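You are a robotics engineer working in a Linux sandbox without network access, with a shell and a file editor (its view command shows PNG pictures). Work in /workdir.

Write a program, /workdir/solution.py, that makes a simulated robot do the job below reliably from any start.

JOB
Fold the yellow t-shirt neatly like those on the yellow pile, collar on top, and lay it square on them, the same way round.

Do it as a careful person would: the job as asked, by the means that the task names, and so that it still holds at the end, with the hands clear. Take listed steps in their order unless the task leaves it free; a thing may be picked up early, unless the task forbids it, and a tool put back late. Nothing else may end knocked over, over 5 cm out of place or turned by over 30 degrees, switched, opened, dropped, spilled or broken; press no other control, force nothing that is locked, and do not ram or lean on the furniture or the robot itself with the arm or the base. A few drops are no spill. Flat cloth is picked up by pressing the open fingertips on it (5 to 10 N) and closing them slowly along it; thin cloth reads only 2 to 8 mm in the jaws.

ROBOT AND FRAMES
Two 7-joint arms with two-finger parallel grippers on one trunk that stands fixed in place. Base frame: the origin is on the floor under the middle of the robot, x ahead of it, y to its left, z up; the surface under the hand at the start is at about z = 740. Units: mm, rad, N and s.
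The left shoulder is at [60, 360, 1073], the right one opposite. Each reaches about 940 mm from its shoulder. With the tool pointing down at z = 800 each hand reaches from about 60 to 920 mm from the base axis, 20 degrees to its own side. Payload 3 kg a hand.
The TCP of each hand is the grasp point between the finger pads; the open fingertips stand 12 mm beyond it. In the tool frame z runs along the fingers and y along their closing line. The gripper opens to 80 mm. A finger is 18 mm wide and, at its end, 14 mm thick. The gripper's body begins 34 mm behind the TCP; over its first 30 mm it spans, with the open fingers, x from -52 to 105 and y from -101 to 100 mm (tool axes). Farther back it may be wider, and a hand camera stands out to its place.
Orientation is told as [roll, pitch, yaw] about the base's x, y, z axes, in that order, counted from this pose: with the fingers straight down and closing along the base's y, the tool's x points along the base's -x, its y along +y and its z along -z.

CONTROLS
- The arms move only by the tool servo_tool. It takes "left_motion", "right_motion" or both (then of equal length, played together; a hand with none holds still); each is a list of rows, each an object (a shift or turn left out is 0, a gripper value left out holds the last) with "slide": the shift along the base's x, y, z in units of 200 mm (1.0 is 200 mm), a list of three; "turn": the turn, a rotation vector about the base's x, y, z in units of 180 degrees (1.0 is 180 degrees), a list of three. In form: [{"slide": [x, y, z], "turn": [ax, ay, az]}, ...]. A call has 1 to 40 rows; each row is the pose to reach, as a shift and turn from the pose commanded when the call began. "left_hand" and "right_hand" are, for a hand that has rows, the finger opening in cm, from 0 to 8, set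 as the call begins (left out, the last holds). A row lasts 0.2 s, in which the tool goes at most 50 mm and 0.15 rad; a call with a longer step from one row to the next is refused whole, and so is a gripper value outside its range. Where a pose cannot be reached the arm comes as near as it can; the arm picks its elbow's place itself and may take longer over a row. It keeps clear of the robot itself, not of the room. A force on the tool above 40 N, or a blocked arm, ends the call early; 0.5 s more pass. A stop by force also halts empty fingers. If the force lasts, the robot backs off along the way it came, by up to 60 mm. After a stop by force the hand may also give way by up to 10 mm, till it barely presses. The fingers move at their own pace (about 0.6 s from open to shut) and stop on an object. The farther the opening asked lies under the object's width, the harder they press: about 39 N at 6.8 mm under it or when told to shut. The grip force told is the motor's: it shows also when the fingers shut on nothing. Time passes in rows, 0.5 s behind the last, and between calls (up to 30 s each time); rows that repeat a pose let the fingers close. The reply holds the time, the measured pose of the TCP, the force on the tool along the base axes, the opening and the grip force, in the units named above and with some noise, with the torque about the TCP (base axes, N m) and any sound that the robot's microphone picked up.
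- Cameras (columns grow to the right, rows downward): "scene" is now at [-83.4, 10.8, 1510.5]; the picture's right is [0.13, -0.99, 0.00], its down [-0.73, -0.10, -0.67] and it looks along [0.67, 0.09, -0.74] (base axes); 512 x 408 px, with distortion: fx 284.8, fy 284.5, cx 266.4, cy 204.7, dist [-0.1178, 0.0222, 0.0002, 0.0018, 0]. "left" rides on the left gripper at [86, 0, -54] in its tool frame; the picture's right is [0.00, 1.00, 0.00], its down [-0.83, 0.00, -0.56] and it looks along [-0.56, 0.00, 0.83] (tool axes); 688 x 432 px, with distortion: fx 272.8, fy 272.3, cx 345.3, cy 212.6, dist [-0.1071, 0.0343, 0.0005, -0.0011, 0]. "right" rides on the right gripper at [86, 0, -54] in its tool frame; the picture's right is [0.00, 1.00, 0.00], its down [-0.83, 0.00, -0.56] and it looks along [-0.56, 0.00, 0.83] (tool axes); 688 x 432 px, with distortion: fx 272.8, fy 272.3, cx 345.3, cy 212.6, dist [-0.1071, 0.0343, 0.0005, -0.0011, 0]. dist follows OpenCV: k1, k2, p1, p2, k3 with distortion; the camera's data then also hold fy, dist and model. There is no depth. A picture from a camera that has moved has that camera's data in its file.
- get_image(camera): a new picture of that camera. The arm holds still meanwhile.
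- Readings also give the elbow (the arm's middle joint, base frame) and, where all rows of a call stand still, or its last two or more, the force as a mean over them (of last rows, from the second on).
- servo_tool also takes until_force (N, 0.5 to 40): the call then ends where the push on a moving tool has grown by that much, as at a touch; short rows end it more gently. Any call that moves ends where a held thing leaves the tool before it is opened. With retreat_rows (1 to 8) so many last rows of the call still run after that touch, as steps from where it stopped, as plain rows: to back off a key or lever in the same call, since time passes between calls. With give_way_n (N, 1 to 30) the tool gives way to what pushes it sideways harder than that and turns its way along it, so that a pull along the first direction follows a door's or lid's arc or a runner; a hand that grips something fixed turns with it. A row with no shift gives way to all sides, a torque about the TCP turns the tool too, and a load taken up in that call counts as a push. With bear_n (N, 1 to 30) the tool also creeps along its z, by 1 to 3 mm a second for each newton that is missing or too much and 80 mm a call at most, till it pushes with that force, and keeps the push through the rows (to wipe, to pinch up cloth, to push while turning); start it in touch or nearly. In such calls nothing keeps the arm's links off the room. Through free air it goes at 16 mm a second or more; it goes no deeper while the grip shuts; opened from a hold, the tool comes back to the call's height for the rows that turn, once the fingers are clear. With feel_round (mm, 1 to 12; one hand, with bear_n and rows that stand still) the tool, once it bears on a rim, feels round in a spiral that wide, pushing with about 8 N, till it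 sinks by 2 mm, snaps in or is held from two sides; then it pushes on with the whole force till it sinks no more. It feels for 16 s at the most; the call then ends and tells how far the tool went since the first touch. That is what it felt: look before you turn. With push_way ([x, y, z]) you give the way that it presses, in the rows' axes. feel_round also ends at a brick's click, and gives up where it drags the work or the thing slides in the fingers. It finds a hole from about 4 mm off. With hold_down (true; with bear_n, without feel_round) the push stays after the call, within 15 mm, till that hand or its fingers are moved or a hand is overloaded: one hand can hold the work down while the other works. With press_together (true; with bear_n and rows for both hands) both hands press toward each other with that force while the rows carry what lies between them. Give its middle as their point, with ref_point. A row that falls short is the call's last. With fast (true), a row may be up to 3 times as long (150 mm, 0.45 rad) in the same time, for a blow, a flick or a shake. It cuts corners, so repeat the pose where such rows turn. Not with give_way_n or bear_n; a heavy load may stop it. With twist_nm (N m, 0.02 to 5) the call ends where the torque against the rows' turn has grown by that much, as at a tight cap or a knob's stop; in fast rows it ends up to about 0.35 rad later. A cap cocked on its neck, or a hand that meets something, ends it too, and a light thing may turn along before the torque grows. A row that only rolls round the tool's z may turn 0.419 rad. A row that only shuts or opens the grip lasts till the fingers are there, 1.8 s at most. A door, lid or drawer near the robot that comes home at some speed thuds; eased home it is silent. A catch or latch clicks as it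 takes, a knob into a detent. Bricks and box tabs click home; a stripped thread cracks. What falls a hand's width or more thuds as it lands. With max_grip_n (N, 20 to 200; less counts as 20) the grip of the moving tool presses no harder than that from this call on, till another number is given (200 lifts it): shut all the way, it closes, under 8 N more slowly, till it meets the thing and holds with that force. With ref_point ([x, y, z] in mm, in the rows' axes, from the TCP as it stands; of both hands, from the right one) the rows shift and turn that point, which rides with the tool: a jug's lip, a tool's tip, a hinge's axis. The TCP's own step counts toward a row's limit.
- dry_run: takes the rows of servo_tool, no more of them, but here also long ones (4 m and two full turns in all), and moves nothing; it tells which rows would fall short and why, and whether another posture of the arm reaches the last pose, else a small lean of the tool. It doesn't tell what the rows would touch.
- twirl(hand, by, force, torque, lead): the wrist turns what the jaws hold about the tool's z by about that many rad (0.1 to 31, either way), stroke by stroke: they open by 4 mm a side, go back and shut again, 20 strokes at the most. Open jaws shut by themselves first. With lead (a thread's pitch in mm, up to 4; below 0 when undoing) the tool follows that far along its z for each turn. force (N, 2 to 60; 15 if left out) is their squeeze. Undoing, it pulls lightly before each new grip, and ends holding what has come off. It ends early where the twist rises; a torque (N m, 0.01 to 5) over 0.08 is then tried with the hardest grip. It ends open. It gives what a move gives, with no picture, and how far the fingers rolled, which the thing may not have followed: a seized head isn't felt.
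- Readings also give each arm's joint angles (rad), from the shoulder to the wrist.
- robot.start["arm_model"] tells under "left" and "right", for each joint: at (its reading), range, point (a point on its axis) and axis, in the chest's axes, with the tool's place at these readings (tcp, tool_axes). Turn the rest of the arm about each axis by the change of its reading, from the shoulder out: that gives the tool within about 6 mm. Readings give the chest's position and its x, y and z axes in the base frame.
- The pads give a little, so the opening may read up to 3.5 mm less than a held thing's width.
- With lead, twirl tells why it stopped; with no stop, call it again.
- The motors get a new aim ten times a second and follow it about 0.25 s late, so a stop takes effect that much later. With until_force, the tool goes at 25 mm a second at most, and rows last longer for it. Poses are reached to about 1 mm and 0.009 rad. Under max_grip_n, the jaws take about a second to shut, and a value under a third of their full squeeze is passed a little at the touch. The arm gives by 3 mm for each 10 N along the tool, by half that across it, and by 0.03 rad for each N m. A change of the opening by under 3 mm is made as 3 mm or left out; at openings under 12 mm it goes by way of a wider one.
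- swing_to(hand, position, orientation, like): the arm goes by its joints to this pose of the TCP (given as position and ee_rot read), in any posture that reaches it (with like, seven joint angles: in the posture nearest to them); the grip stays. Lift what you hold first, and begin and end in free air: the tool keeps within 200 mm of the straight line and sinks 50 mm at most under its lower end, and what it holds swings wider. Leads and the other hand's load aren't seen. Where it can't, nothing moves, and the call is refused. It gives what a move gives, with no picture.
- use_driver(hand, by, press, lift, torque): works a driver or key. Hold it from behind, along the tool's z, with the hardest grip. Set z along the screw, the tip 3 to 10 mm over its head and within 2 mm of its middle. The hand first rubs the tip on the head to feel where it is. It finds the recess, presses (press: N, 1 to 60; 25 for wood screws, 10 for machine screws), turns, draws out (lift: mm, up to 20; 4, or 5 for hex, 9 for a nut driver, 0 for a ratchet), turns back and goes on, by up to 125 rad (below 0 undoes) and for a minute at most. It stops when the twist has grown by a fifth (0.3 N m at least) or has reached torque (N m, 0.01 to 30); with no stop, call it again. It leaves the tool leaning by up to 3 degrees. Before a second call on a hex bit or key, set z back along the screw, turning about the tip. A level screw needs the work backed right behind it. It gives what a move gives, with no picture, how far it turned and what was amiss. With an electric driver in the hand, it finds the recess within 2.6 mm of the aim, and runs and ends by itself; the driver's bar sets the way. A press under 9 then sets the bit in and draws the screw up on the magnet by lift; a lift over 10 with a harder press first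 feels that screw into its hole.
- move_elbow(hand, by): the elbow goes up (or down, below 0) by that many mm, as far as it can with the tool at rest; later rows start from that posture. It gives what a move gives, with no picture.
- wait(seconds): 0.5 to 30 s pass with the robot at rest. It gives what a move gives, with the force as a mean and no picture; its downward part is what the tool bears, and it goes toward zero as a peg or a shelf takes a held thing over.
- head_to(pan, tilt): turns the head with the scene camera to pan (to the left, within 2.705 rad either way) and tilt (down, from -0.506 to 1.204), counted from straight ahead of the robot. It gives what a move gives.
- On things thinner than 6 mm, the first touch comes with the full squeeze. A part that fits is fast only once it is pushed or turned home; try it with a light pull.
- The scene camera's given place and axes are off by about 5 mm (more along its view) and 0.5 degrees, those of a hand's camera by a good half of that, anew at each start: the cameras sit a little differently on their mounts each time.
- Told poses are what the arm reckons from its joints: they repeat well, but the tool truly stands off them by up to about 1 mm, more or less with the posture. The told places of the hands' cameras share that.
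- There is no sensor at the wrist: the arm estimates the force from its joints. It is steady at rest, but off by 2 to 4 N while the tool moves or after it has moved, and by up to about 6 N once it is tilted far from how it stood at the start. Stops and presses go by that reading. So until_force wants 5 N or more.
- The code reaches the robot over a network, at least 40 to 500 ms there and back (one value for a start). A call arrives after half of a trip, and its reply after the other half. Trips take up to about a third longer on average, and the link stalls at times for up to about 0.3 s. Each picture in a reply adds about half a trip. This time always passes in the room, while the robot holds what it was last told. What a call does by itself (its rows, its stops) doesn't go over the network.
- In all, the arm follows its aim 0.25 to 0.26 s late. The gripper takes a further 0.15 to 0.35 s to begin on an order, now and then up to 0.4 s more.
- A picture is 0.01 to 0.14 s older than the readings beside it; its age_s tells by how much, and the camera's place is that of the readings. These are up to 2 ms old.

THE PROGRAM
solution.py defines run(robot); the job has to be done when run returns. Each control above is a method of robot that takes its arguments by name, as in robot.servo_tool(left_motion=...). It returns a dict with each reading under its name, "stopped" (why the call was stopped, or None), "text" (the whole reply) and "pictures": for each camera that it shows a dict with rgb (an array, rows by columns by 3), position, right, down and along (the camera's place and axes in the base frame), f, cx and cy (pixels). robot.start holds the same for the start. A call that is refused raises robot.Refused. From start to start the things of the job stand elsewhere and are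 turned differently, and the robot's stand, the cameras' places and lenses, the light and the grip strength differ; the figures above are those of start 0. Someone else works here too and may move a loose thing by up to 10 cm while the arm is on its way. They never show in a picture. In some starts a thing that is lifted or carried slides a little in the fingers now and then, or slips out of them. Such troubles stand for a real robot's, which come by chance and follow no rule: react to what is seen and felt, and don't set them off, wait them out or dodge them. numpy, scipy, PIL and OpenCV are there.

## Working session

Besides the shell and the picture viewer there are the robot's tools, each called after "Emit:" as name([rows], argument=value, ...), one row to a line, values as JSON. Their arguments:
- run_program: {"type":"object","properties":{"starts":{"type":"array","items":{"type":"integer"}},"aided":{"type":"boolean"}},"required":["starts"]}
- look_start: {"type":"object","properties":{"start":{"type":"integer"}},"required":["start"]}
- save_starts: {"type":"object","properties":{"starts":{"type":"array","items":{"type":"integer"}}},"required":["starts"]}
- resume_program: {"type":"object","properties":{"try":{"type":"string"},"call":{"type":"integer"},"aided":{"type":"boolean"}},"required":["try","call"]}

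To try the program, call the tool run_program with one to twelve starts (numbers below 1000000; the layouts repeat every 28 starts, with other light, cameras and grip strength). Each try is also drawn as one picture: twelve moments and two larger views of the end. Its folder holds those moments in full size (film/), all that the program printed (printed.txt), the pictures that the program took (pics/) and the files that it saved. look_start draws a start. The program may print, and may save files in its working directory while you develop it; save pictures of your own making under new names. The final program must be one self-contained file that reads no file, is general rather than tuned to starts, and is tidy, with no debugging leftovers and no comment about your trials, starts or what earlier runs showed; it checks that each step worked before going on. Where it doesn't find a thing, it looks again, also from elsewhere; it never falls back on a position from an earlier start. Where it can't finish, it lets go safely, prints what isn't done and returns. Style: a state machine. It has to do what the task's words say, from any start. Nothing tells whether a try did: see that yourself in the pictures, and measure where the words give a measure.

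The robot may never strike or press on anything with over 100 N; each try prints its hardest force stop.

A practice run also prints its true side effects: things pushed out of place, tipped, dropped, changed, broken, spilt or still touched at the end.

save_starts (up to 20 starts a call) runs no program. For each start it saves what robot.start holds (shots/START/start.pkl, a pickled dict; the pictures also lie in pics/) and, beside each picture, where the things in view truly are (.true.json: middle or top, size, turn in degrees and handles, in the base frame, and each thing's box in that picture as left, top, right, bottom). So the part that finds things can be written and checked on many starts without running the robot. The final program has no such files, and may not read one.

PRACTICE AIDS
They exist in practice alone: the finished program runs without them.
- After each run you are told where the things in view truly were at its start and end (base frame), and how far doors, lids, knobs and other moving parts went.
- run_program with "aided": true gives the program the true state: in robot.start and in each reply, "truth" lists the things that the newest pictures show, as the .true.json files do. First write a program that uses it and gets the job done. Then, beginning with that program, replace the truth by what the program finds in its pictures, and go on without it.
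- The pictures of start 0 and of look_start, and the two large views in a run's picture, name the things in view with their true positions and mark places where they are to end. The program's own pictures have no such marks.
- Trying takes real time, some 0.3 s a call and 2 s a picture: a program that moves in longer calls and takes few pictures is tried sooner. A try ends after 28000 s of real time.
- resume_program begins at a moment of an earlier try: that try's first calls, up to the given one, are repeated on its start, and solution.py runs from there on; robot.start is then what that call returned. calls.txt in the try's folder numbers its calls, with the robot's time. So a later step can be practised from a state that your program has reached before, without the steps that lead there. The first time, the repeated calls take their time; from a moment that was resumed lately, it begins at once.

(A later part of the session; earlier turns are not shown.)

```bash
        self.regrasps, self.hem_hands, self.holds = [], set(), []
        self.arms.move({OTHER[hand]: [parked(OTHER[hand])]})
        self.pinch({hand: pinch}, opening, thickness, floor=floor)
        self.arms.move({hand: [reaching(hand, at(pinch.point, floor + 410), pinch.yaw, least=10)]})

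    def let_go(self, hands, opening=36, away=(0, 0)):
        arms = self.arms
        ways = {h: [(arms.position(h) + at(away, up), None) for up in (35, 110)] for h in hands}
        arms.move(ways, grip={h: opening for h in hands}, pause=4)

    def across_yaw(self, frame):
        """The yaw at which the right hand's fingers open across a garment."""
        yaws = usable("right", frame.origin, frame.angle + np.array([0, 180]))
        return min(yaws, key=lambda yaw: abs(yaw - easy_yaw("right", frame.origin)))

    def pat(self, frame, spots, z):
        """Press the cloth flat at these spots with the right hand's fingertips."""
        yaw = self.across_yaw(frame)
        self.arms.move({"right": [reaching("right", at(frame.world(spots[0]), z + 100), yaw)]}, grip={"right": 24})
        self.arms.move({"right": [reaching("right", at(frame.world(spot), z + up), yaw)
                                  for spot in spots for up in (50, 50, 0, 0, 0, 50)]}, step=30)

    def smooth(self, frame, levels, z):
        """Set the fingertips on the middle line and part them, to draw out a crease."""
        yaw = self.across_yaw(frame)
        for level in levels:
            above, on = (reaching("right", at(frame.world([0, level]), z + up), yaw) for up in (55, 0))
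            self.arms.move({"right": [above, above, above, on]}, grip={"right": 30}, step=30)
            self.arms.move({"right": [above]}, grip={"right": 58}, pause=4)

    def pair(self):
        """Middle, heading and length of the line from the right hand to the left."""
        left, right = (self.arms.position(h) for h in HANDS)
        return (left + right) / 2, 90 + wrap(heading(left - right) - 90), np.linalg.norm((left - right)[:2])

    def carry(self, stages, **options):
        """Move both hands as a pair; a stage is middle, heading, length, both yaws and both least leans."""
        middle, line, span = self.pair()
        last = np.r_[middle, line, span, [self.arms.yaw(h) for h in HANDS], 0, 0]
        ways = {h: [] for h in HANDS}
        for stage in map(np.hstack, stages):
            for state in np.linspace(last, stage, int(abs(stage[3] - last[3]) / 22) + 2)[1:]:
                for i, h in enumerate(HANDS):
                    point = state[:3] + at(SIDE[h] * state[4] / 2 * toward(state[3]), 0)
                    ways[h].append(reaching(h, point, state[5 + i], state[7 + i]))
            last = stage
        self.arms.move(ways, **options)

    def tighten(self, most):
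        """Part the hands till the cloth between them is taut; gives the distance at which it hangs straight."""
        arms = self.arms
        _, line, span = self.pair()
        extra = at(toward(line), 0) * max(most - span, 10) / 2
        taut = arms.move({h: [(arms.position(h) + SIDE[h] * extra, None)] for h in HANDS}, step=5, until_force=6)
        note("span %.0f -> %.0f" % (span, self.pair()[2]))  # dev
        return self.pair()[2] - (18 if taut else 8)

    def lay_out(self, end, line, end_yaws, hang, most):
        """Lift the shirt by both hands, draw it taut and trail it onto the table till the hands are at `end`.

        It is trailed toward the robot, or to the left; then the left hand ducks under the right arm.
        """
        middle, first, span = self.pair()
        yaws = np.array([self.arms.yaw(h) for h in HANDS])
        end_yaws = np.array([end_yaws[h] for h in HANDS])
        leftward = line > 135
        drag = toward(line - 90 if leftward else 180)
        held = min(line, 115)
        early = first + (held - first) / 4
        self.carry([(middle + [0, 0, 110], early, span - 6, yaws + early - first, (8, 8)),
                    ((610, -40, TABLE + hang + 80), held, span - 10, end_yaws + held - line, (20, 15))])
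        span = self.tighten(most)
        self.shot("scene")  # dev

        def stage(before, height):
            duck = leftward * min(height / 300, 1)
            return (at(end - before * drag, TABLE + height), line, span, end_yaws - [self.duck_yaw * duck, 0],
                    (12 + (self.duck_lean - 12) * duck, 8))

        self.carry([stage(hang + 20, hang + 45)], rest=3)
        self.carry([stage(hang + 10, hang), stage(hang / 2 + 10, hang / 2), stage(45, 50), stage(0, 27)], step=35)
        self.let_go(HANDS)
        self.lies_around = end - LENGTH / 2 * drag
        return span

    def take_and_lay(self, hold, hang, most):
        """Pinch with both hands and lay the shirt out; where they crowd, the nearer one goes first and makes way."""
        arms, pinches = self.arms, hold.pinches
        points = {h: pinches[h].point for h in HANDS}
        near, room = crowding(points)
        if room > 135:
            self.pinch(pinches, 38)
        else:
            far = OTHER[near]
            arms.move({far: [parked(far)]})
            self.pinch({near: pinches[near]}, 38)
            arm, turned = points[near] - points[far], 0
            while crowding(points)[1] < 180 and abs(turned) < 70:
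                turned -= 3 * SIDE[near]
                points[near] = points[far] + 0.94 * np.linalg.norm(arm) * toward(heading(arm) + turned)
            arms.move({near: [(arms.position(near) + [0, 0, 50], None),
                              reaching(near, at(points[near], TABLE + 70), arms.yaw(near) + turned, least=15)]})
            self.pinch({far: pinches[far]}, 38)
        self.lay_out(hold.end, hold.line, {h: pinches[h].end_yaw for h in HANDS}, hang, most)

    def swing_over(self, ends, yaws, rises):
        """Carry each hand in an arc to its end point, the fingers trailing more and more."""
        arms, ways = self.arms, {}
        for hand, end in ends.items():
            start, first = arms.position(hand), arms.yaw(hand)
            back = heading(start - end)
            lean = leaning(hand, end, yaws[hand], back, 35)[1] * reaching(hand, end, yaws[hand])[1].inv()
            ways[hand] = []
            for t in np.linspace(0, 1, 11)[1:]:
                share = (1 - np.cos(np.pi * t)) / 2
                point = start + (end - start) * share
                point[2] = max(point[2], TABLE + 15 + rises[hand] * np.sin(np.pi * t))
                yaw = first + (yaws[hand] - first) * share
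                ways[hand].append(leaning(hand, point, yaw, back, np.degrees(lean.magnitude()) * share))
            note("lean", hand, "%.0f" % np.degrees(lean.magnitude()))  # dev
        arms.move(ways, step=30, rest=1)

    def slide_basket(self, goal):
        """Take the basket by its right wall and slide it to this frame."""
        arms, hand = self.arms, "left"

        def pose(frame, z):
            return at(frame.world([self.basket_width / 2 - 6, 0]), z), attitude(frame.angle)

        for _ in range(4):
            basket = self.basket
            if np.linalg.norm(basket.origin - goal.origin) < 18 and abs(wrap(basket.angle - goal.angle, 180)) < 8:
                return
            arms.move({hand: [pose(basket, z) for z in (RIM + 70, RIM + 20, RIM - 16)]}, grip={hand: 56})
            arms.stay([hand], grip={hand: 0})
            if arms.now[hand + "_finger_gap"] > 1.5:
                self.basket_away = True
                arms.move({hand: [pose(basket, RIM - 14), pose(goal, RIM - 14), pose(goal, RIM - 16)]}, step=25)
            self.let_go([hand], 56)
            self.find_basket(goal.origin)
        raise Setback("the basket would not slide")

    # ---- states: getting the shirt flat

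    def survey(self):
        """Find the table's edges, the pile, the basket and the shirt in it; after a setback, from elsewhere."""
        arms, aside = self.arms, (0, 50, -50)[self.setbacks % 3]
        arms.move({"left": [self.viewpoint("left", (540 + aside, 180), 520)],
                   "right": [self.viewpoint("right", (540 + aside, -330), 520)]}, grip={h: 80 for h in HANDS}, rest=1)
        plan = self.shot("right").plan(TABLE)
        table = nearest(blobs(plan.table, 100000), (600, -200), "table")
        self.near = np.median([GRID[:, j, 0][table[:, j]].min() for j in np.flatnonzero(table.any(0))])
        self.top = (GRID[..., 0] > self.near + 3) & (GRID[..., 0] < self.near + 700)
        self.top &= GRID[..., 1] > GRID[table][:, 1].min()
        things = [GRID[mask].mean(0) for mask in blobs(plan.cloth & self.top, 8000)]
        if len(things) < 2:
            raise Setback("the shirt and the pile were not both found")
        heap, pile = max(things, key=lambda p: p[1]), min(things, key=lambda p: p[1])
        arms.move({"left": [self.viewpoint("left", heap, 450 + aside)],
                   "right": [self.viewpoint("right", pile, 400 + aside)]}, rest=1)
        self.measure_pile(self.shot("right"), pile)
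        shot = self.shot("left")
        table = nearest(blobs(shot.plan(TABLE).table & self.top, 50000), heap, "table")
        self.left_edge = np.median([GRID[i, :, 1][table[i]].max() for i in np.flatnonzero(table.any(1))])
        self.top &= GRID[..., 1] < self.left_edge + 20
        arms.play["left"] = np.interp(self.left_edge, [470, 570], [0.45, 1.1])
        self.slant, self.duck_yaw, self.duck_lean = (10, 0, 55) if self.near < 440 else (3, 45, 60)
        self.measure_basket(shot, heap)
        self.heap = GRID[self.shirt_in(shot.plan(RIM + 15))].mean(0)
        note("near", self.near, "left", self.left_edge, "heap", self.heap.round())  # dev
        return self.pick_up

    def pick_up(self):
        """Lift the shirt out of the basket, after a last look from close by."""
        arms, hand = self.arms, "left"
        seen = GRID[self.shirt_in(self.look(hand, self.heap, 330).plan(RIM + 15))].mean(0)
        note("heap shift", (seen - self.heap).round())  # dev
        if not self.lifted and np.linalg.norm(seen - self.heap) > 30:
            raise Setback("the shirt has been moved")
        arms.move({hand: [reaching(hand, at(self.heap, z), 0) for z in (RIM + 80, RIM + 8 - 11 * self.misses)]})
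        if not arms.close([hand]):
            self.misses = min(self.misses + 1, 3)
            raise Setback("the grip in the basket caught nothing")
        self.lifted, self.regrasps, self.hem_hands, self.misses = True, [], set(), 0
        arms.move({hand: [reaching(hand, at(self.heap, 1150), 0, least=10)]})
        return self.shake_out

    def shake_out(self):
        """Pass the shirt from hand to hand by its lowest point till it hangs between two far corners."""
        arms = self.arms
        holder = min(arms.holding)
        hand = OTHER[holder]
        top = np.array([560, -20, 1450] if holder == "left" else [590, -190, 1450])
        if abs(arms.now["head pan, tilt"][1] - 0.5) > 0.05:
            arms.call("head_to", pan=-0.1, tilt=0.5)
        arms.move({holder: [(top, sideways(holder, -50))],
                   hand: [((top[0] - 60, top[1] + SIDE[hand] * 280, 1170), sideways(hand))]}, grip={hand: 80}, rest=2)
        if holder == "right" and not self.room_made:
            return self.make_room
        if len(self.regrasps) > 6:
            return self.put_down
        if forced("put"): return self.put_down  # dev
        tip, ahead = self.lowest_point(holder)
        tip[2] += 12 * self.misses
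        arms.move({hand: [(tip - 100 * ahead, None), (tip + (8 + 6 * min(self.misses, 2)) * ahead, None)]}, step=45)
        if not arms.close([hand]):
            arms.move({hand: [(tip - 200 * ahead, None)]}, grip={hand: 80}, pause=3)
            self.misses = (self.misses + 1) % 5
            return self.shake_out if self.misses else self.put_down
        self.misses = 0
        self.regrasps.append(hand)
        self.hem_hands = {self.regrasps[0]}
        self.span = np.linalg.norm(tip - arms.position(holder))
        note("regrasp", len(self.regrasps), hand, "length %.0f" % self.span)  # dev
        if len(self.regrasps) >= 3 and self.span > 425 or len(self.regrasps) >= 4 and self.span > 350:
            return self.find_corner
        reach = max(0.4 * self.span, 70)
        arms.move({h: [((top[0], -70 + SIDE[h] * reach, 1300), sideways(h, -45))] for h in HANDS})
        arms.stay([holder], rows=4, grip={holder: 80})
        return self.shake_out

    def make_room(self):
        """Slide the emptied basket to the table's left edge."""
        self.find_basket(self.basket.origin)
        self.basket_home = self.basket_home or self.basket
        self.slide_basket(Frame((self.basket.origin[0], min(self.left_edge, 500) - self.basket_width / 2 - 10), 0))
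        self.room_made = True
        return self.shake_out if self.arms.holding else self.search

    def find_corner(self):
        """Lay the shirt down as a triangle, keep the hem's corner and take the triangle's tip."""
        arms, half = self.arms, 0.445 * self.span
        x = max(self.near + 10, 420)
        y = -50 - SIDE[self.regrasps[0]] * (x - 420)
        arms.move({h: [((560, y + SIDE[h] * 0.9 * half, 1250), sideways(h, -40)),
                       reaching(h, (x + 270, y + SIDE[h] * half, 1080), -80 * SIDE[h], least=20)]
                   for h in HANDS}, rest=2)
        arms.move({h: [reaching(h, (x + dx, y + SIDE[h] * half, z), -85 * SIDE[h], least=6)
                       for dx, z in ((230, 1010), (40, 830), (0, 795))] for h in HANDS}, step=35)
        arms.call("head_to", pan=-0.15, tilt=0.8)
        points = GRID[self.shirt_in(self.shot("scene").plan(TABLE + 8))]
        apex = (points[points[:, 0] > points[:, 0].max() - 45][:, 1].mean() - y) / half
        keeper = self.regrasps[0]
        if self.span > 425 and apex * SIDE[keeper] < -0.15:
            keeper = OTHER[keeper]
        hand, self.hem_hands = OTHER[keeper], {keeper}
        note("hem hand", keeper, "apex at %.2f" % apex)  # dev
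        self.let_go([hand], 60)
        shot = self.look(hand, (x + 150, y + SIDE[hand] * 20), 400, -60 * SIDE[hand])
        spot, outward = self.spot_on_edge(self.shirt_in(shot.plan(TABLE + 8)), hand)
        yaw = easy_yaw(hand, spot) + wrap(heading(outward) - 90 - easy_yaw(hand, spot), 180)
        self.pinch({hand: Pinch(0, spot, yaw, self.low_pose(hand, spot, yaw)[1], yaw)}, 36, thickness=8)
        end = np.array([np.clip(self.near + 60, 420, 500), -50])
        span = self.lay_out(end, 90, {h: -85 * SIDE[h] for h in HANDS}, 390, 340)
        self.expected = [0] if span < 300 else [100 * SIDE[hand]]
        self.holds = []
        return self.inspect

    def spot_on_edge(self, mask, hand):
        """Where `hand` can pinch the far edge that runs from the other hand, and the way out of the cloth there."""
        held = self.arms.position(OTHER[hand])[:2]
        points = GRID[mask] - held
        distance = np.linalg.norm(points, axis=1)
        angle = np.degrees(np.arctan2(points[:, 0], points[:, 1] * SIDE[hand]))
        edge = angle[(distance > 150) & (distance < 300)].max(initial=0)
        if not 10 < edge < 120:
            raise Setback("the shirt does not lie as a triangle")
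        on_edge = (distance > 100) & (distance < 310) & (distance * np.radians(edge - angle) < 22)
        corner = points[on_edge][distance[on_edge].argmax()]
        along = unit(corner)
        outward = perp(along) * -SIDE[hand]
        spot = held + along * max(np.linalg.norm(corner) - 35, 200)
        while np.linalg.norm(spot - shoulder(hand)[:2]) > 815 and np.linalg.norm(spot - held) > 180:
            spot -= 5 * along
        band = np.abs((GRID[mask] - spot) @ along) < 8
        note("corner edge %.0f" % edge, (held + corner).round())  # dev
        return spot + outward * (((GRID[mask][band] - spot) @ outward).max() - 6), outward

    def inspect(self):
        """See how the shirt lies and choose what it needs next."""
        plan = self.look("right", self.lies_around).plan(TABLE + 6)
        mask = self.shirt_in(plan)
        score, guess = search_outline(mask, plan.red & mask, self.expected, ~self.top)
        self.shirt = shirt = Spread(mask, guess)
        self.face_up = area(plan.red & mask) > 300
        note("inspect %.0f up %d" % (score, self.face_up), shirt)  # dev
        shoulders = np.linalg.norm(shirt.shoulder(1) - shirt.shoulder(-1))
        if score < (1000 if self.holds else 800) or shoulders < 190 or len(self.holds) > 7:
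            return self.pick_corner
        last = None if self.face_up or not self.holds else self.holds[-1]
        if last == "hem" and shirt.overlap > 0.9 and shirt.top_gap < 24 and abs(wrap(shirt.angle + 97)) < 25:
            shirt.centre_on_collar()
            self.folds = []
            return self.fold_side
        if last == "shoulders" and shirt.overlap > 0.7 and abs(wrap(shirt.angle - 180)) < 50:
            return self.take_hem
        return self.take_shoulders

    def pick_corner(self):
        """Lift the shirt off the table by the point that looks most like a corner of its hem."""
        mask = self.shirt.mask
        depth = distance_map(mask)
        rim = (depth < -11) & (depth > -15) & (GRID[..., 0] > self.near + 25)
        points, costs = GRID[rim], 300 * squareness(mask)[rim]
        costs += np.maximum(np.min([np.linalg.norm(points - shoulder(h)[:2], axis=1) for h in HANDS], 0) - 780, 0)
        spot = points[np.argmin(costs + 20 * self.cramped(points))]
        inward = heading(GRID[mask][np.linalg.norm(GRID[mask] - spot, axis=1) < 60].mean(0) - spot)
        pinches = {h: self.plan_pinch(h, spot, inward, 0.3) for h in HANDS}
        hand = min(HANDS, key=lambda h: pinches[h].cost + (h == "left") * (40 - max(spot[1], 0) / 2))
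        self.lift(hand, pinches[hand], 44, 12)
        if self.shirt.local(spot)[1] < LENGTH / 2:
            self.regrasps, self.hem_hands = [hand], {hand}
        return self.shake_out

    def take_shoulders(self):
        """Lay the shirt out by its shoulders, on its face; if it would end face up, first lay it along the table.

        From there the hands can take the shoulders the other way round.
        """
        spots = [self.shirt.shoulder(side) for side in (-1, 1)]
        hold = self.plan_hold(spots, np.array([max(self.near + 70, 420), -50]), 90, 1.0, 220)
        if hold.ends_face_up and self.holds[-1:] != ["along"]:
            hold = self.plan_hold(spots, self.trail_end(160, 360, 170), 180 - self.slant, 1.0, 0)
        if hold.cost > 350:
            return self.pick_corner
        self.hem_hands = set()
        self.take_and_lay(hold, 345, 2 * SHOULDER + 70)
        self.holds.append("shoulders" if hold.line == 90 else "along")
        self.expected = [180 if hold.line == 90 else 85]
        return self.inspect

    def take_hem(self):
        """Lay the shirt out by its hem, along the table, ready for folding."""
        spots = [self.shirt.hem(side) for side in (-1, 1)]
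        hold = self.plan_hold(spots, self.trail_end(143, 400, 228), 180 - self.slant, 0.6, 400)
        if hold.cost > 350:
            return self.take_shoulders
        self.hem_hands = set(HANDS)
        self.take_and_lay(hold, 390, 340)
        self.holds.append("hem")
        self.expected = [-90]
        return self.inspect

    # ---- states: folding and stacking

    def fold_side(self):
        """Fold the nearer side in, or else the other one, by the hem's corner and the sleeve."""
        shirt, opening, edges = self.shirt, 34, FOLD_EDGES.copy()
        side = -self.folds[0] if self.folds else 1 if shirt.u[0] < 0 else -1
        places = shirt.world(shirt.inner)
        allowed = (places[:, 0] > self.near + 14) & (np.linalg.norm(places - shoulder("right")[:2], axis=1) < 835)
        spots = [shirt.hem(side), shirt.corner([0.8 * side, 0.6], shirt.inner[allowed])]
        closing = shirt.angle + 90
        pinches = {h: self.plan_pinch(h, shirt.world(spot), closing, 2.0) for h, spot in zip(HANDS, spots)}
        askew = {h: wrap(pinches[h].yaw + 90 - closing, 180) for h in HANDS}
        if self.folds:
            edges -= 0.5 * self.fold_error(-side)
        # A pinch that has to turn straight on its way twists the flap and so takes up cloth.
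        edges += 0.35 * np.abs([askew[h] for h in HANDS])
        crease = np.column_stack([side * (edges - [14, 4]), FOLD_LEVELS])
        outward = -side * perp(unit(crease[1] - crease[0]))
        note("side", side, np.round(spots).tolist(), edges.round())  # dev
        self.hem_hands = {"left"}
        self.pinch(pinches, opening)
        ends, rises = {}, {}
        for h, spot in zip(HANDS, spots):
            flap = (spot - crease[0]) @ outward
            end = shirt.world(spot - (2 * flap - opening / 2 - 10) * outward)
            ends[h], rises[h] = at(end, TABLE + 42 + 5 * len(self.folds)), 0.85 * flap
        self.swing_over(ends, {h: pinches[h].yaw - askew[h] for h in HANDS}, rises)
        self.let_go(HANDS, 24, -side * 25 * shirt.u)
        self.folds.append(side)
        self.cuff = shirt.local(ends["right"])
        return self.check_side

    def fold_error(self, side):
        """How much farther out than planned a folded edge lies, at the hem and at the sleeve."""
        levels = np.arange(40, 341, 20)
        line = np.polyfit(levels, [self.shirt.edge(side, level) for level in levels], 1)
        return np.polyval(line, FOLD_LEVELS) - FOLD_EDGES

    def check_side(self):
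        """Pat the sleeve down and measure the fold."""
        shirt, side = self.shirt, self.folds[-1]
        self.arms.move({"left": [parked("left")]})
        self.pat(shirt, self.cuff + np.array([[-15, -25], [-15, 5], [12, -10]]) * [side, 1], TABLE + 22)
        shirt.see(self.shirt_in(self.look("right", shirt.world([0, LENGTH / 2]), 420).plan(TABLE + 8)))
        note("edges", [round(shirt.edge(s, v)) for s in (-1, 1) for v in (30, 200, 320, 370)], "error", self.fold_error(side).round())  # dev
        if len(self.folds) == 1:
            crooked = (np.abs(self.fold_error(side)) > [26, 20]).any()
            return self.start_over if self.must_redo(["the first fold is off"] * int(crooked)) else self.fold_side
        self.strip = Block(shirt.mask, shirt.angle)
        note("strip", self.strip)  # dev
        fits = 146 < shirt.width(200) < 178 and 163 < shirt.width(320) < 205 and self.strip.length > 375
        fits = fits and not forced("strip")  # dev
        return self.start_over if self.must_redo(["the side folds are off"] * (not fits)) else self.fold_in_half

    def fold_in_half(self):
        """Fold the hem's end over onto the collar's end."""
        strip, hand = self.strip, "right"
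        self.hem_level = 2 * strip.length - 476
        end = strip.world([0, self.hem_level])
        pinch = self.plan_pinch(hand, strip.world([0, 16]), strip.angle, 2.0, end)
        self.hem_hands = set()
        self.pinch({hand: pinch}, 56, thickness=14, scoop=strip.angle)
        self.swing_over({hand: at(end, TABLE + 52)}, {hand: pinch.end_yaw}, {hand: 145})
        self.let_go([hand], 44, 35 * strip.v)
        return self.check_packet

    def check_packet(self):
        """Pat the hem down and compare the folded shirt with those on the pile."""
        strip, pile = self.strip, self.pile
        self.pat(strip, [0, self.hem_level] + np.array([[0, 10], [-32, -5], [32, -5], [0, -40]]), TABLE + 30)
        self.shirt.see(self.shirt_in(self.look("right", strip.world([0, 0.75 * strip.length]), 360).plan(TABLE + 16)))
        self.packet = packet = Block(self.shirt.mask, strip.angle)
        note("packet", packet)  # dev
        tests = {"it is too narrow or too wide": not -16 < packet.width - pile.width < 22,
                 "it is too short or too long": not -20 < packet.length - pile.length < 16,
                 "it is not square": packet.sticks_out > 14 or packet.fill < 0.9}
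        return self.start_over if self.must_redo([flaw for flaw, found in tests.items() if found]) else self.stack

    def stack(self):
        """Lift the folded shirt by the middle of its fold and trail it onto the pile, which turns it front up."""
        arms, packet, hand = self.arms, self.packet, "right"
        self.measure_pile(self.look(hand, self.pile.middle, 400), self.pile.middle)
        pile = self.pile
        hang = packet.local(GRID[packet.mask])[:, 1].max() - 14
        end = pile.world([0, 20 + (pile.length - packet.length) / 2])
        turned = wrap(pile.angle - packet.angle + 180)
        pinch = self.plan_pinch(hand, packet.world([0, 14]), packet.angle, 3.0, end, turned)
        self.hem_hands = set()
        self.pinch({hand: pinch}, 56, thickness=26, scoop=packet.angle)
        arms.move({hand: [reaching(hand, at(pinch.point + along * hang * packet.v, TABLE + 15 + up * hang), pinch.yaw)
                          for along, up in ((0.15, 0.35), (0.4, 0.75), (0.75, 1.0), (0.8, 1.35))]}, step=30)
        self.shot("scene")  # dev

        def pose(along, height, lean=0):
            return leaning(hand, at(end + along * pile.v, PILE_TOP + height), pinch.yaw + turned, pile.angle, lean)

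        arms.move({hand: [pose(hang + 22, hang + 45)]}, step=30, rest=4)
        self.shot("scene")  # dev
        arms.move({hand: [pose(hang + 12, hang - 5), pose(45, 65, 30), pose(0, 32, 30)]}, step=20, rest=1)
        self.let_go([hand], 40, -20 * pile.v)
        return self.check_pile

    def check_pile(self):
        """Pat and smooth the shirt on the pile and see whether it lies as it should."""
        self.pat(self.pile, [(0, 28), (-45, 30), (45, 30), (30, 120), (-30, 120), (-30, 170), (30, 170)], PILE_TOP + 26)
        self.smooth(self.pile, (45, 105, 165), PILE_TOP + 26)
        self.flaws = self.flaws_on_pile()
        if self.must_redo(self.flaws):
            return self.take_off
        self.stacked = True
        return self.return_basket

    def return_basket(self):
        """Slide the basket back to where it stood."""
        if self.basket_away:
            self.find_basket(self.basket.origin)
            self.slide_basket(self.basket_home)
            self.basket_away = False
        return None

    # ---- states: after a setback

    def start_over(self):
        """Lift a badly folded shirt by its collar, so that it falls open."""
        shirt = self.shirt
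        spot = shirt.world(shirt.corner([0, 1], shirt.inner[np.abs(shirt.inner[:, 0]) < 25]))
        self.lift("right", self.plan_pinch("right", spot, shirt.angle, 0.3), 44, 14)
        return self.shake_out

    def take_off(self):
        """Lift the shirt off the pile again."""
        spot = self.pile.world([0, (0.65, 0.35, 0.5)[self.setbacks % 3] * self.pile.length])
        self.lift("right", self.plan_pinch("right", spot, self.pile.angle + 90, 0.3), 50, 36, PILE_TOP)
        return self.shake_out

    def put_down(self):
        """Lower the hanging shirt onto the free middle of the table."""
        hand = min(self.arms.holding)
        x, side = max(self.near + 200, 560), SIDE[hand]
        self.arms.move({OTHER[hand]: [parked(OTHER[hand])]})
        self.arms.move({hand: [reaching(hand, (x, -60 + side * y, z), -60 * side, least=10)
                               for y, z in ((-80, 1230), (80, TABLE + 70))]})
        self.let_go([hand], 80)
        return self.search

    def search(self):
        """Look for the shirt in the basket and on the table; failing that, it lies on the pile."""
        self.holds, self.expected = [], []
        plan = self.look("left", self.basket.origin - [0, 60], 420).plan(RIM)
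        inside = blobs(plan.cloth & (self.to_basket < -58), 1200)
        if inside:
            self.heap = GRID[inside[0]].mean(0)
            return self.pick_up
        if not self.room_made:
            return self.make_room
        for y in (-100, -400):
            plan = self.look("right", (self.near + 280, y), 520).plan(TABLE + 15)
            found = blobs(plan.cloth & self.top & (self.to_pile > 60), 5000)
            if found:
                self.lies_around = GRID[found[0]].mean(0)
                return self.inspect
        return self.take_off

    def recover(self):
        """Bring the hands up and apart; go on with the shirt if one still holds it, else look for it."""
        arms = self.arms
        if len(arms.holding) == 2:
            arms.stay(["left"], rows=4, grip={"left": 60})
        free = [h for h in HANDS if h not in arms.holding]
        arms.move({h: [(arms.position(h) + [0, 0, 8], None)] for h in HANDS}, grip={h: 56 for h in free}, rest=3)
        apart = max(320 - np.linalg.norm(arms.position("left") - arms.position("right")), 0) / 2
        ways = {}
        for h in HANDS:
            x, y, z = arms.position(h) + [0, SIDE[h] * apart, 0]
            ways[h] = [((x, y, max(z, TABLE + 150)), None),
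                       reaching(h, (max(x, 520), y, max(z, 1000)), arms.yaw(h), least=15)]
        arms.move(ways)
        for hand in free:
            arms.park(hand)
        return self.go_on()

    def go_on(self):
        """The state to go on with after a setback."""
        if self.out_of_time() or self.stacked:
            return self.put_down if self.arms.holding else self.return_basket
        if not self.lifted:
            return self.survey
        if self.again:
            return self.again
        if not self.arms.holding:
            return self.search
        self.regrasps = list(self.arms.holding & self.hem_hands)
        return self.shake_out if self.setbacks % 4 else self.put_down

    def step(self, state):
        """Run one state and give the next; a step that failed before it gripped anything is tried once more."""
        ending = (self.recover, self.put_down, self.check_pile, self.return_basket)
        repeatable = (self.fold_side, self.check_side, self.fold_in_half, self.check_packet, self.stack,
                      self.check_pile)
        if self.out_of_time() and state not in ending:
            state = self.recover
        grips = self.arms.grips
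        note("STATE", state.__name__)  # dev
        if STOP and self.arms.now["time"] > STOP: return None  # dev
        try:
            return state()
        except (Setback, self.arms.robot.Refused, ValueError, IndexError, TypeError, cv2.error) as trouble:
            print("Setback in %s: %s." % (state.__name__, trouble))
            note("SETBACK", trouble if isinstance(trouble, Setback) else __import__("traceback").format_exc())  # dev
        self.setbacks += 1
        if state != self.recover:
            untouched = self.arms.grips == grips and state in repeatable
            self.again = state if untouched and state != self.again else None
        return self.recover if self.setbacks < MOST_SETBACKS + 4 else None

    def finish(self):
        """Leave nothing in the hands and tell what is not done."""
        for hand in sorted(self.arms.holding):
            self.arms.call("servo_tool", **{hand + "_motion": [{}] * 4, hand + "_hand": 8})
        if not self.stacked:
            print("Not done: the shirt does not lie folded on the pile.")
        elif self.flaws:
            print("Not done: the shirt lies on the pile, but %s." % " and ".join(self.flaws))
        else:
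            print("Done: the shirt lies folded and square on the pile, collar on top.")
        if self.basket_away:
            print("Not done: the basket is not back in its place.")


def run(robot):
    job = Job(robot)
    state = job.survey
    while state:
        state = job.step(state)
    job.finish()
E
cat part1.py part2.py > shirt.py && cat > build.py <<'E'
import re,sys
s=''.join(l for l in open('shirt.py') if not l.rstrip().endswith('# dev'))
s=re.sub(r'\n{4,}','\n\n\n',s)
s=re.sub(r'([^\n])\n\n(class |def )',r'\1\n\n\n\2',s) 
s=re.sub(r'(# -{20,}[^\n]*)\n\n\n',r'\1\n\n',s)
assert 'note(' not in s and 'forced' not in s
open(sys.argv[1] if len(sys.argv)>1 else 'final.py','w').write(s)
print(len(s.split('\n')),'lines; longest',max(map(len,s.split('\n'))))
E
python build.py && python -m pyflakes final.py 2>/dev/null; python -c "import final"; sed -n 1,60p final.py
```

```text
1347 lines; longest 120
"""Fold the yellow t-shirt from the basket and lay it on the yellow pile.

A state machine: each state of Job does one step, or checks one, and returns the next state.

    survey > pick_up > shake_out (make_room) > find_corner > inspect
    inspect > take_shoulders | take_hem | pick_corner, till the shirt lies flat on its face
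    fold_side > check_side (twice) > fold_in_half > check_packet > stack > check_pile > return_basket

A failed check leads to start_over or take_off, any other setback to recover and search.
Lengths are in mm and angles in degrees, in the base frame.
"""
from collections import namedtuple

import cv2
import numpy as np
from scipy import ndimage
from scipy.optimize import least_squares
from scipy.spatial.transform import Rotation

HANDS = ("left", "right")
OTHER = {"left": "right", "right": "left"}
SIDE = {"left": 1, "right": -1}
DOWN = np.diag([-1.0, 1.0, -1.0])
WRIST = 154
BODY = np.array([[x, y, -34] for x in (-45, 35) for y in (-100, -50, 0, 50, 100)]
                + [[105, y, -34] for y in (-25, 25)]) @ DOWN
PAD = np.array([[9, y, z] for y in (41, 43, 45) for z in (-4, 0, 4, 8)]) @ DOWN

TABLE = 740.0
RIM = TABLE + 60
PILE_TOP = TABLE + 41

# Half of the flat shirt: u across it, v from the hem to the collar.
HALF = np.array([[0, 0], [155, 0], [152, 245], [192, 228], [240, 318], [138, 378], [52, 410], [0, 400]], float)
OUTLINE = np.vstack([HALF, HALF[::-1] * [-1, 1]])
HEM, CUFF, PRINT = HALF[1], HALF[4], np.array([0.0, 245.0])
LENGTH = HALF[:, 1].max()
SHOULDER = 150

# The side folds taper, so that the flaps overlap and the hem's end hides under the collar's end.
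FOLD_LEVELS = np.array([10.0, 335.0])
FOLD_EDGES = np.array([65.0, 91.0])

TIME_LIMIT = 1500
TIME_TO_REDO = 450
MOST_SETBACKS = 12

CELL = 2.0
ORIGIN = np.array([100.0, -1000.0])
GRID = ORIGIN + CELL * np.stack(np.meshgrid(np.arange(520), np.arange(800), indexing="ij"), -1)


class Setback(Exception):
    """A step did not work."""


# ---------------------------------------------------------------- geometry

def unit(v):
    v = np.asarray(v, float)
```

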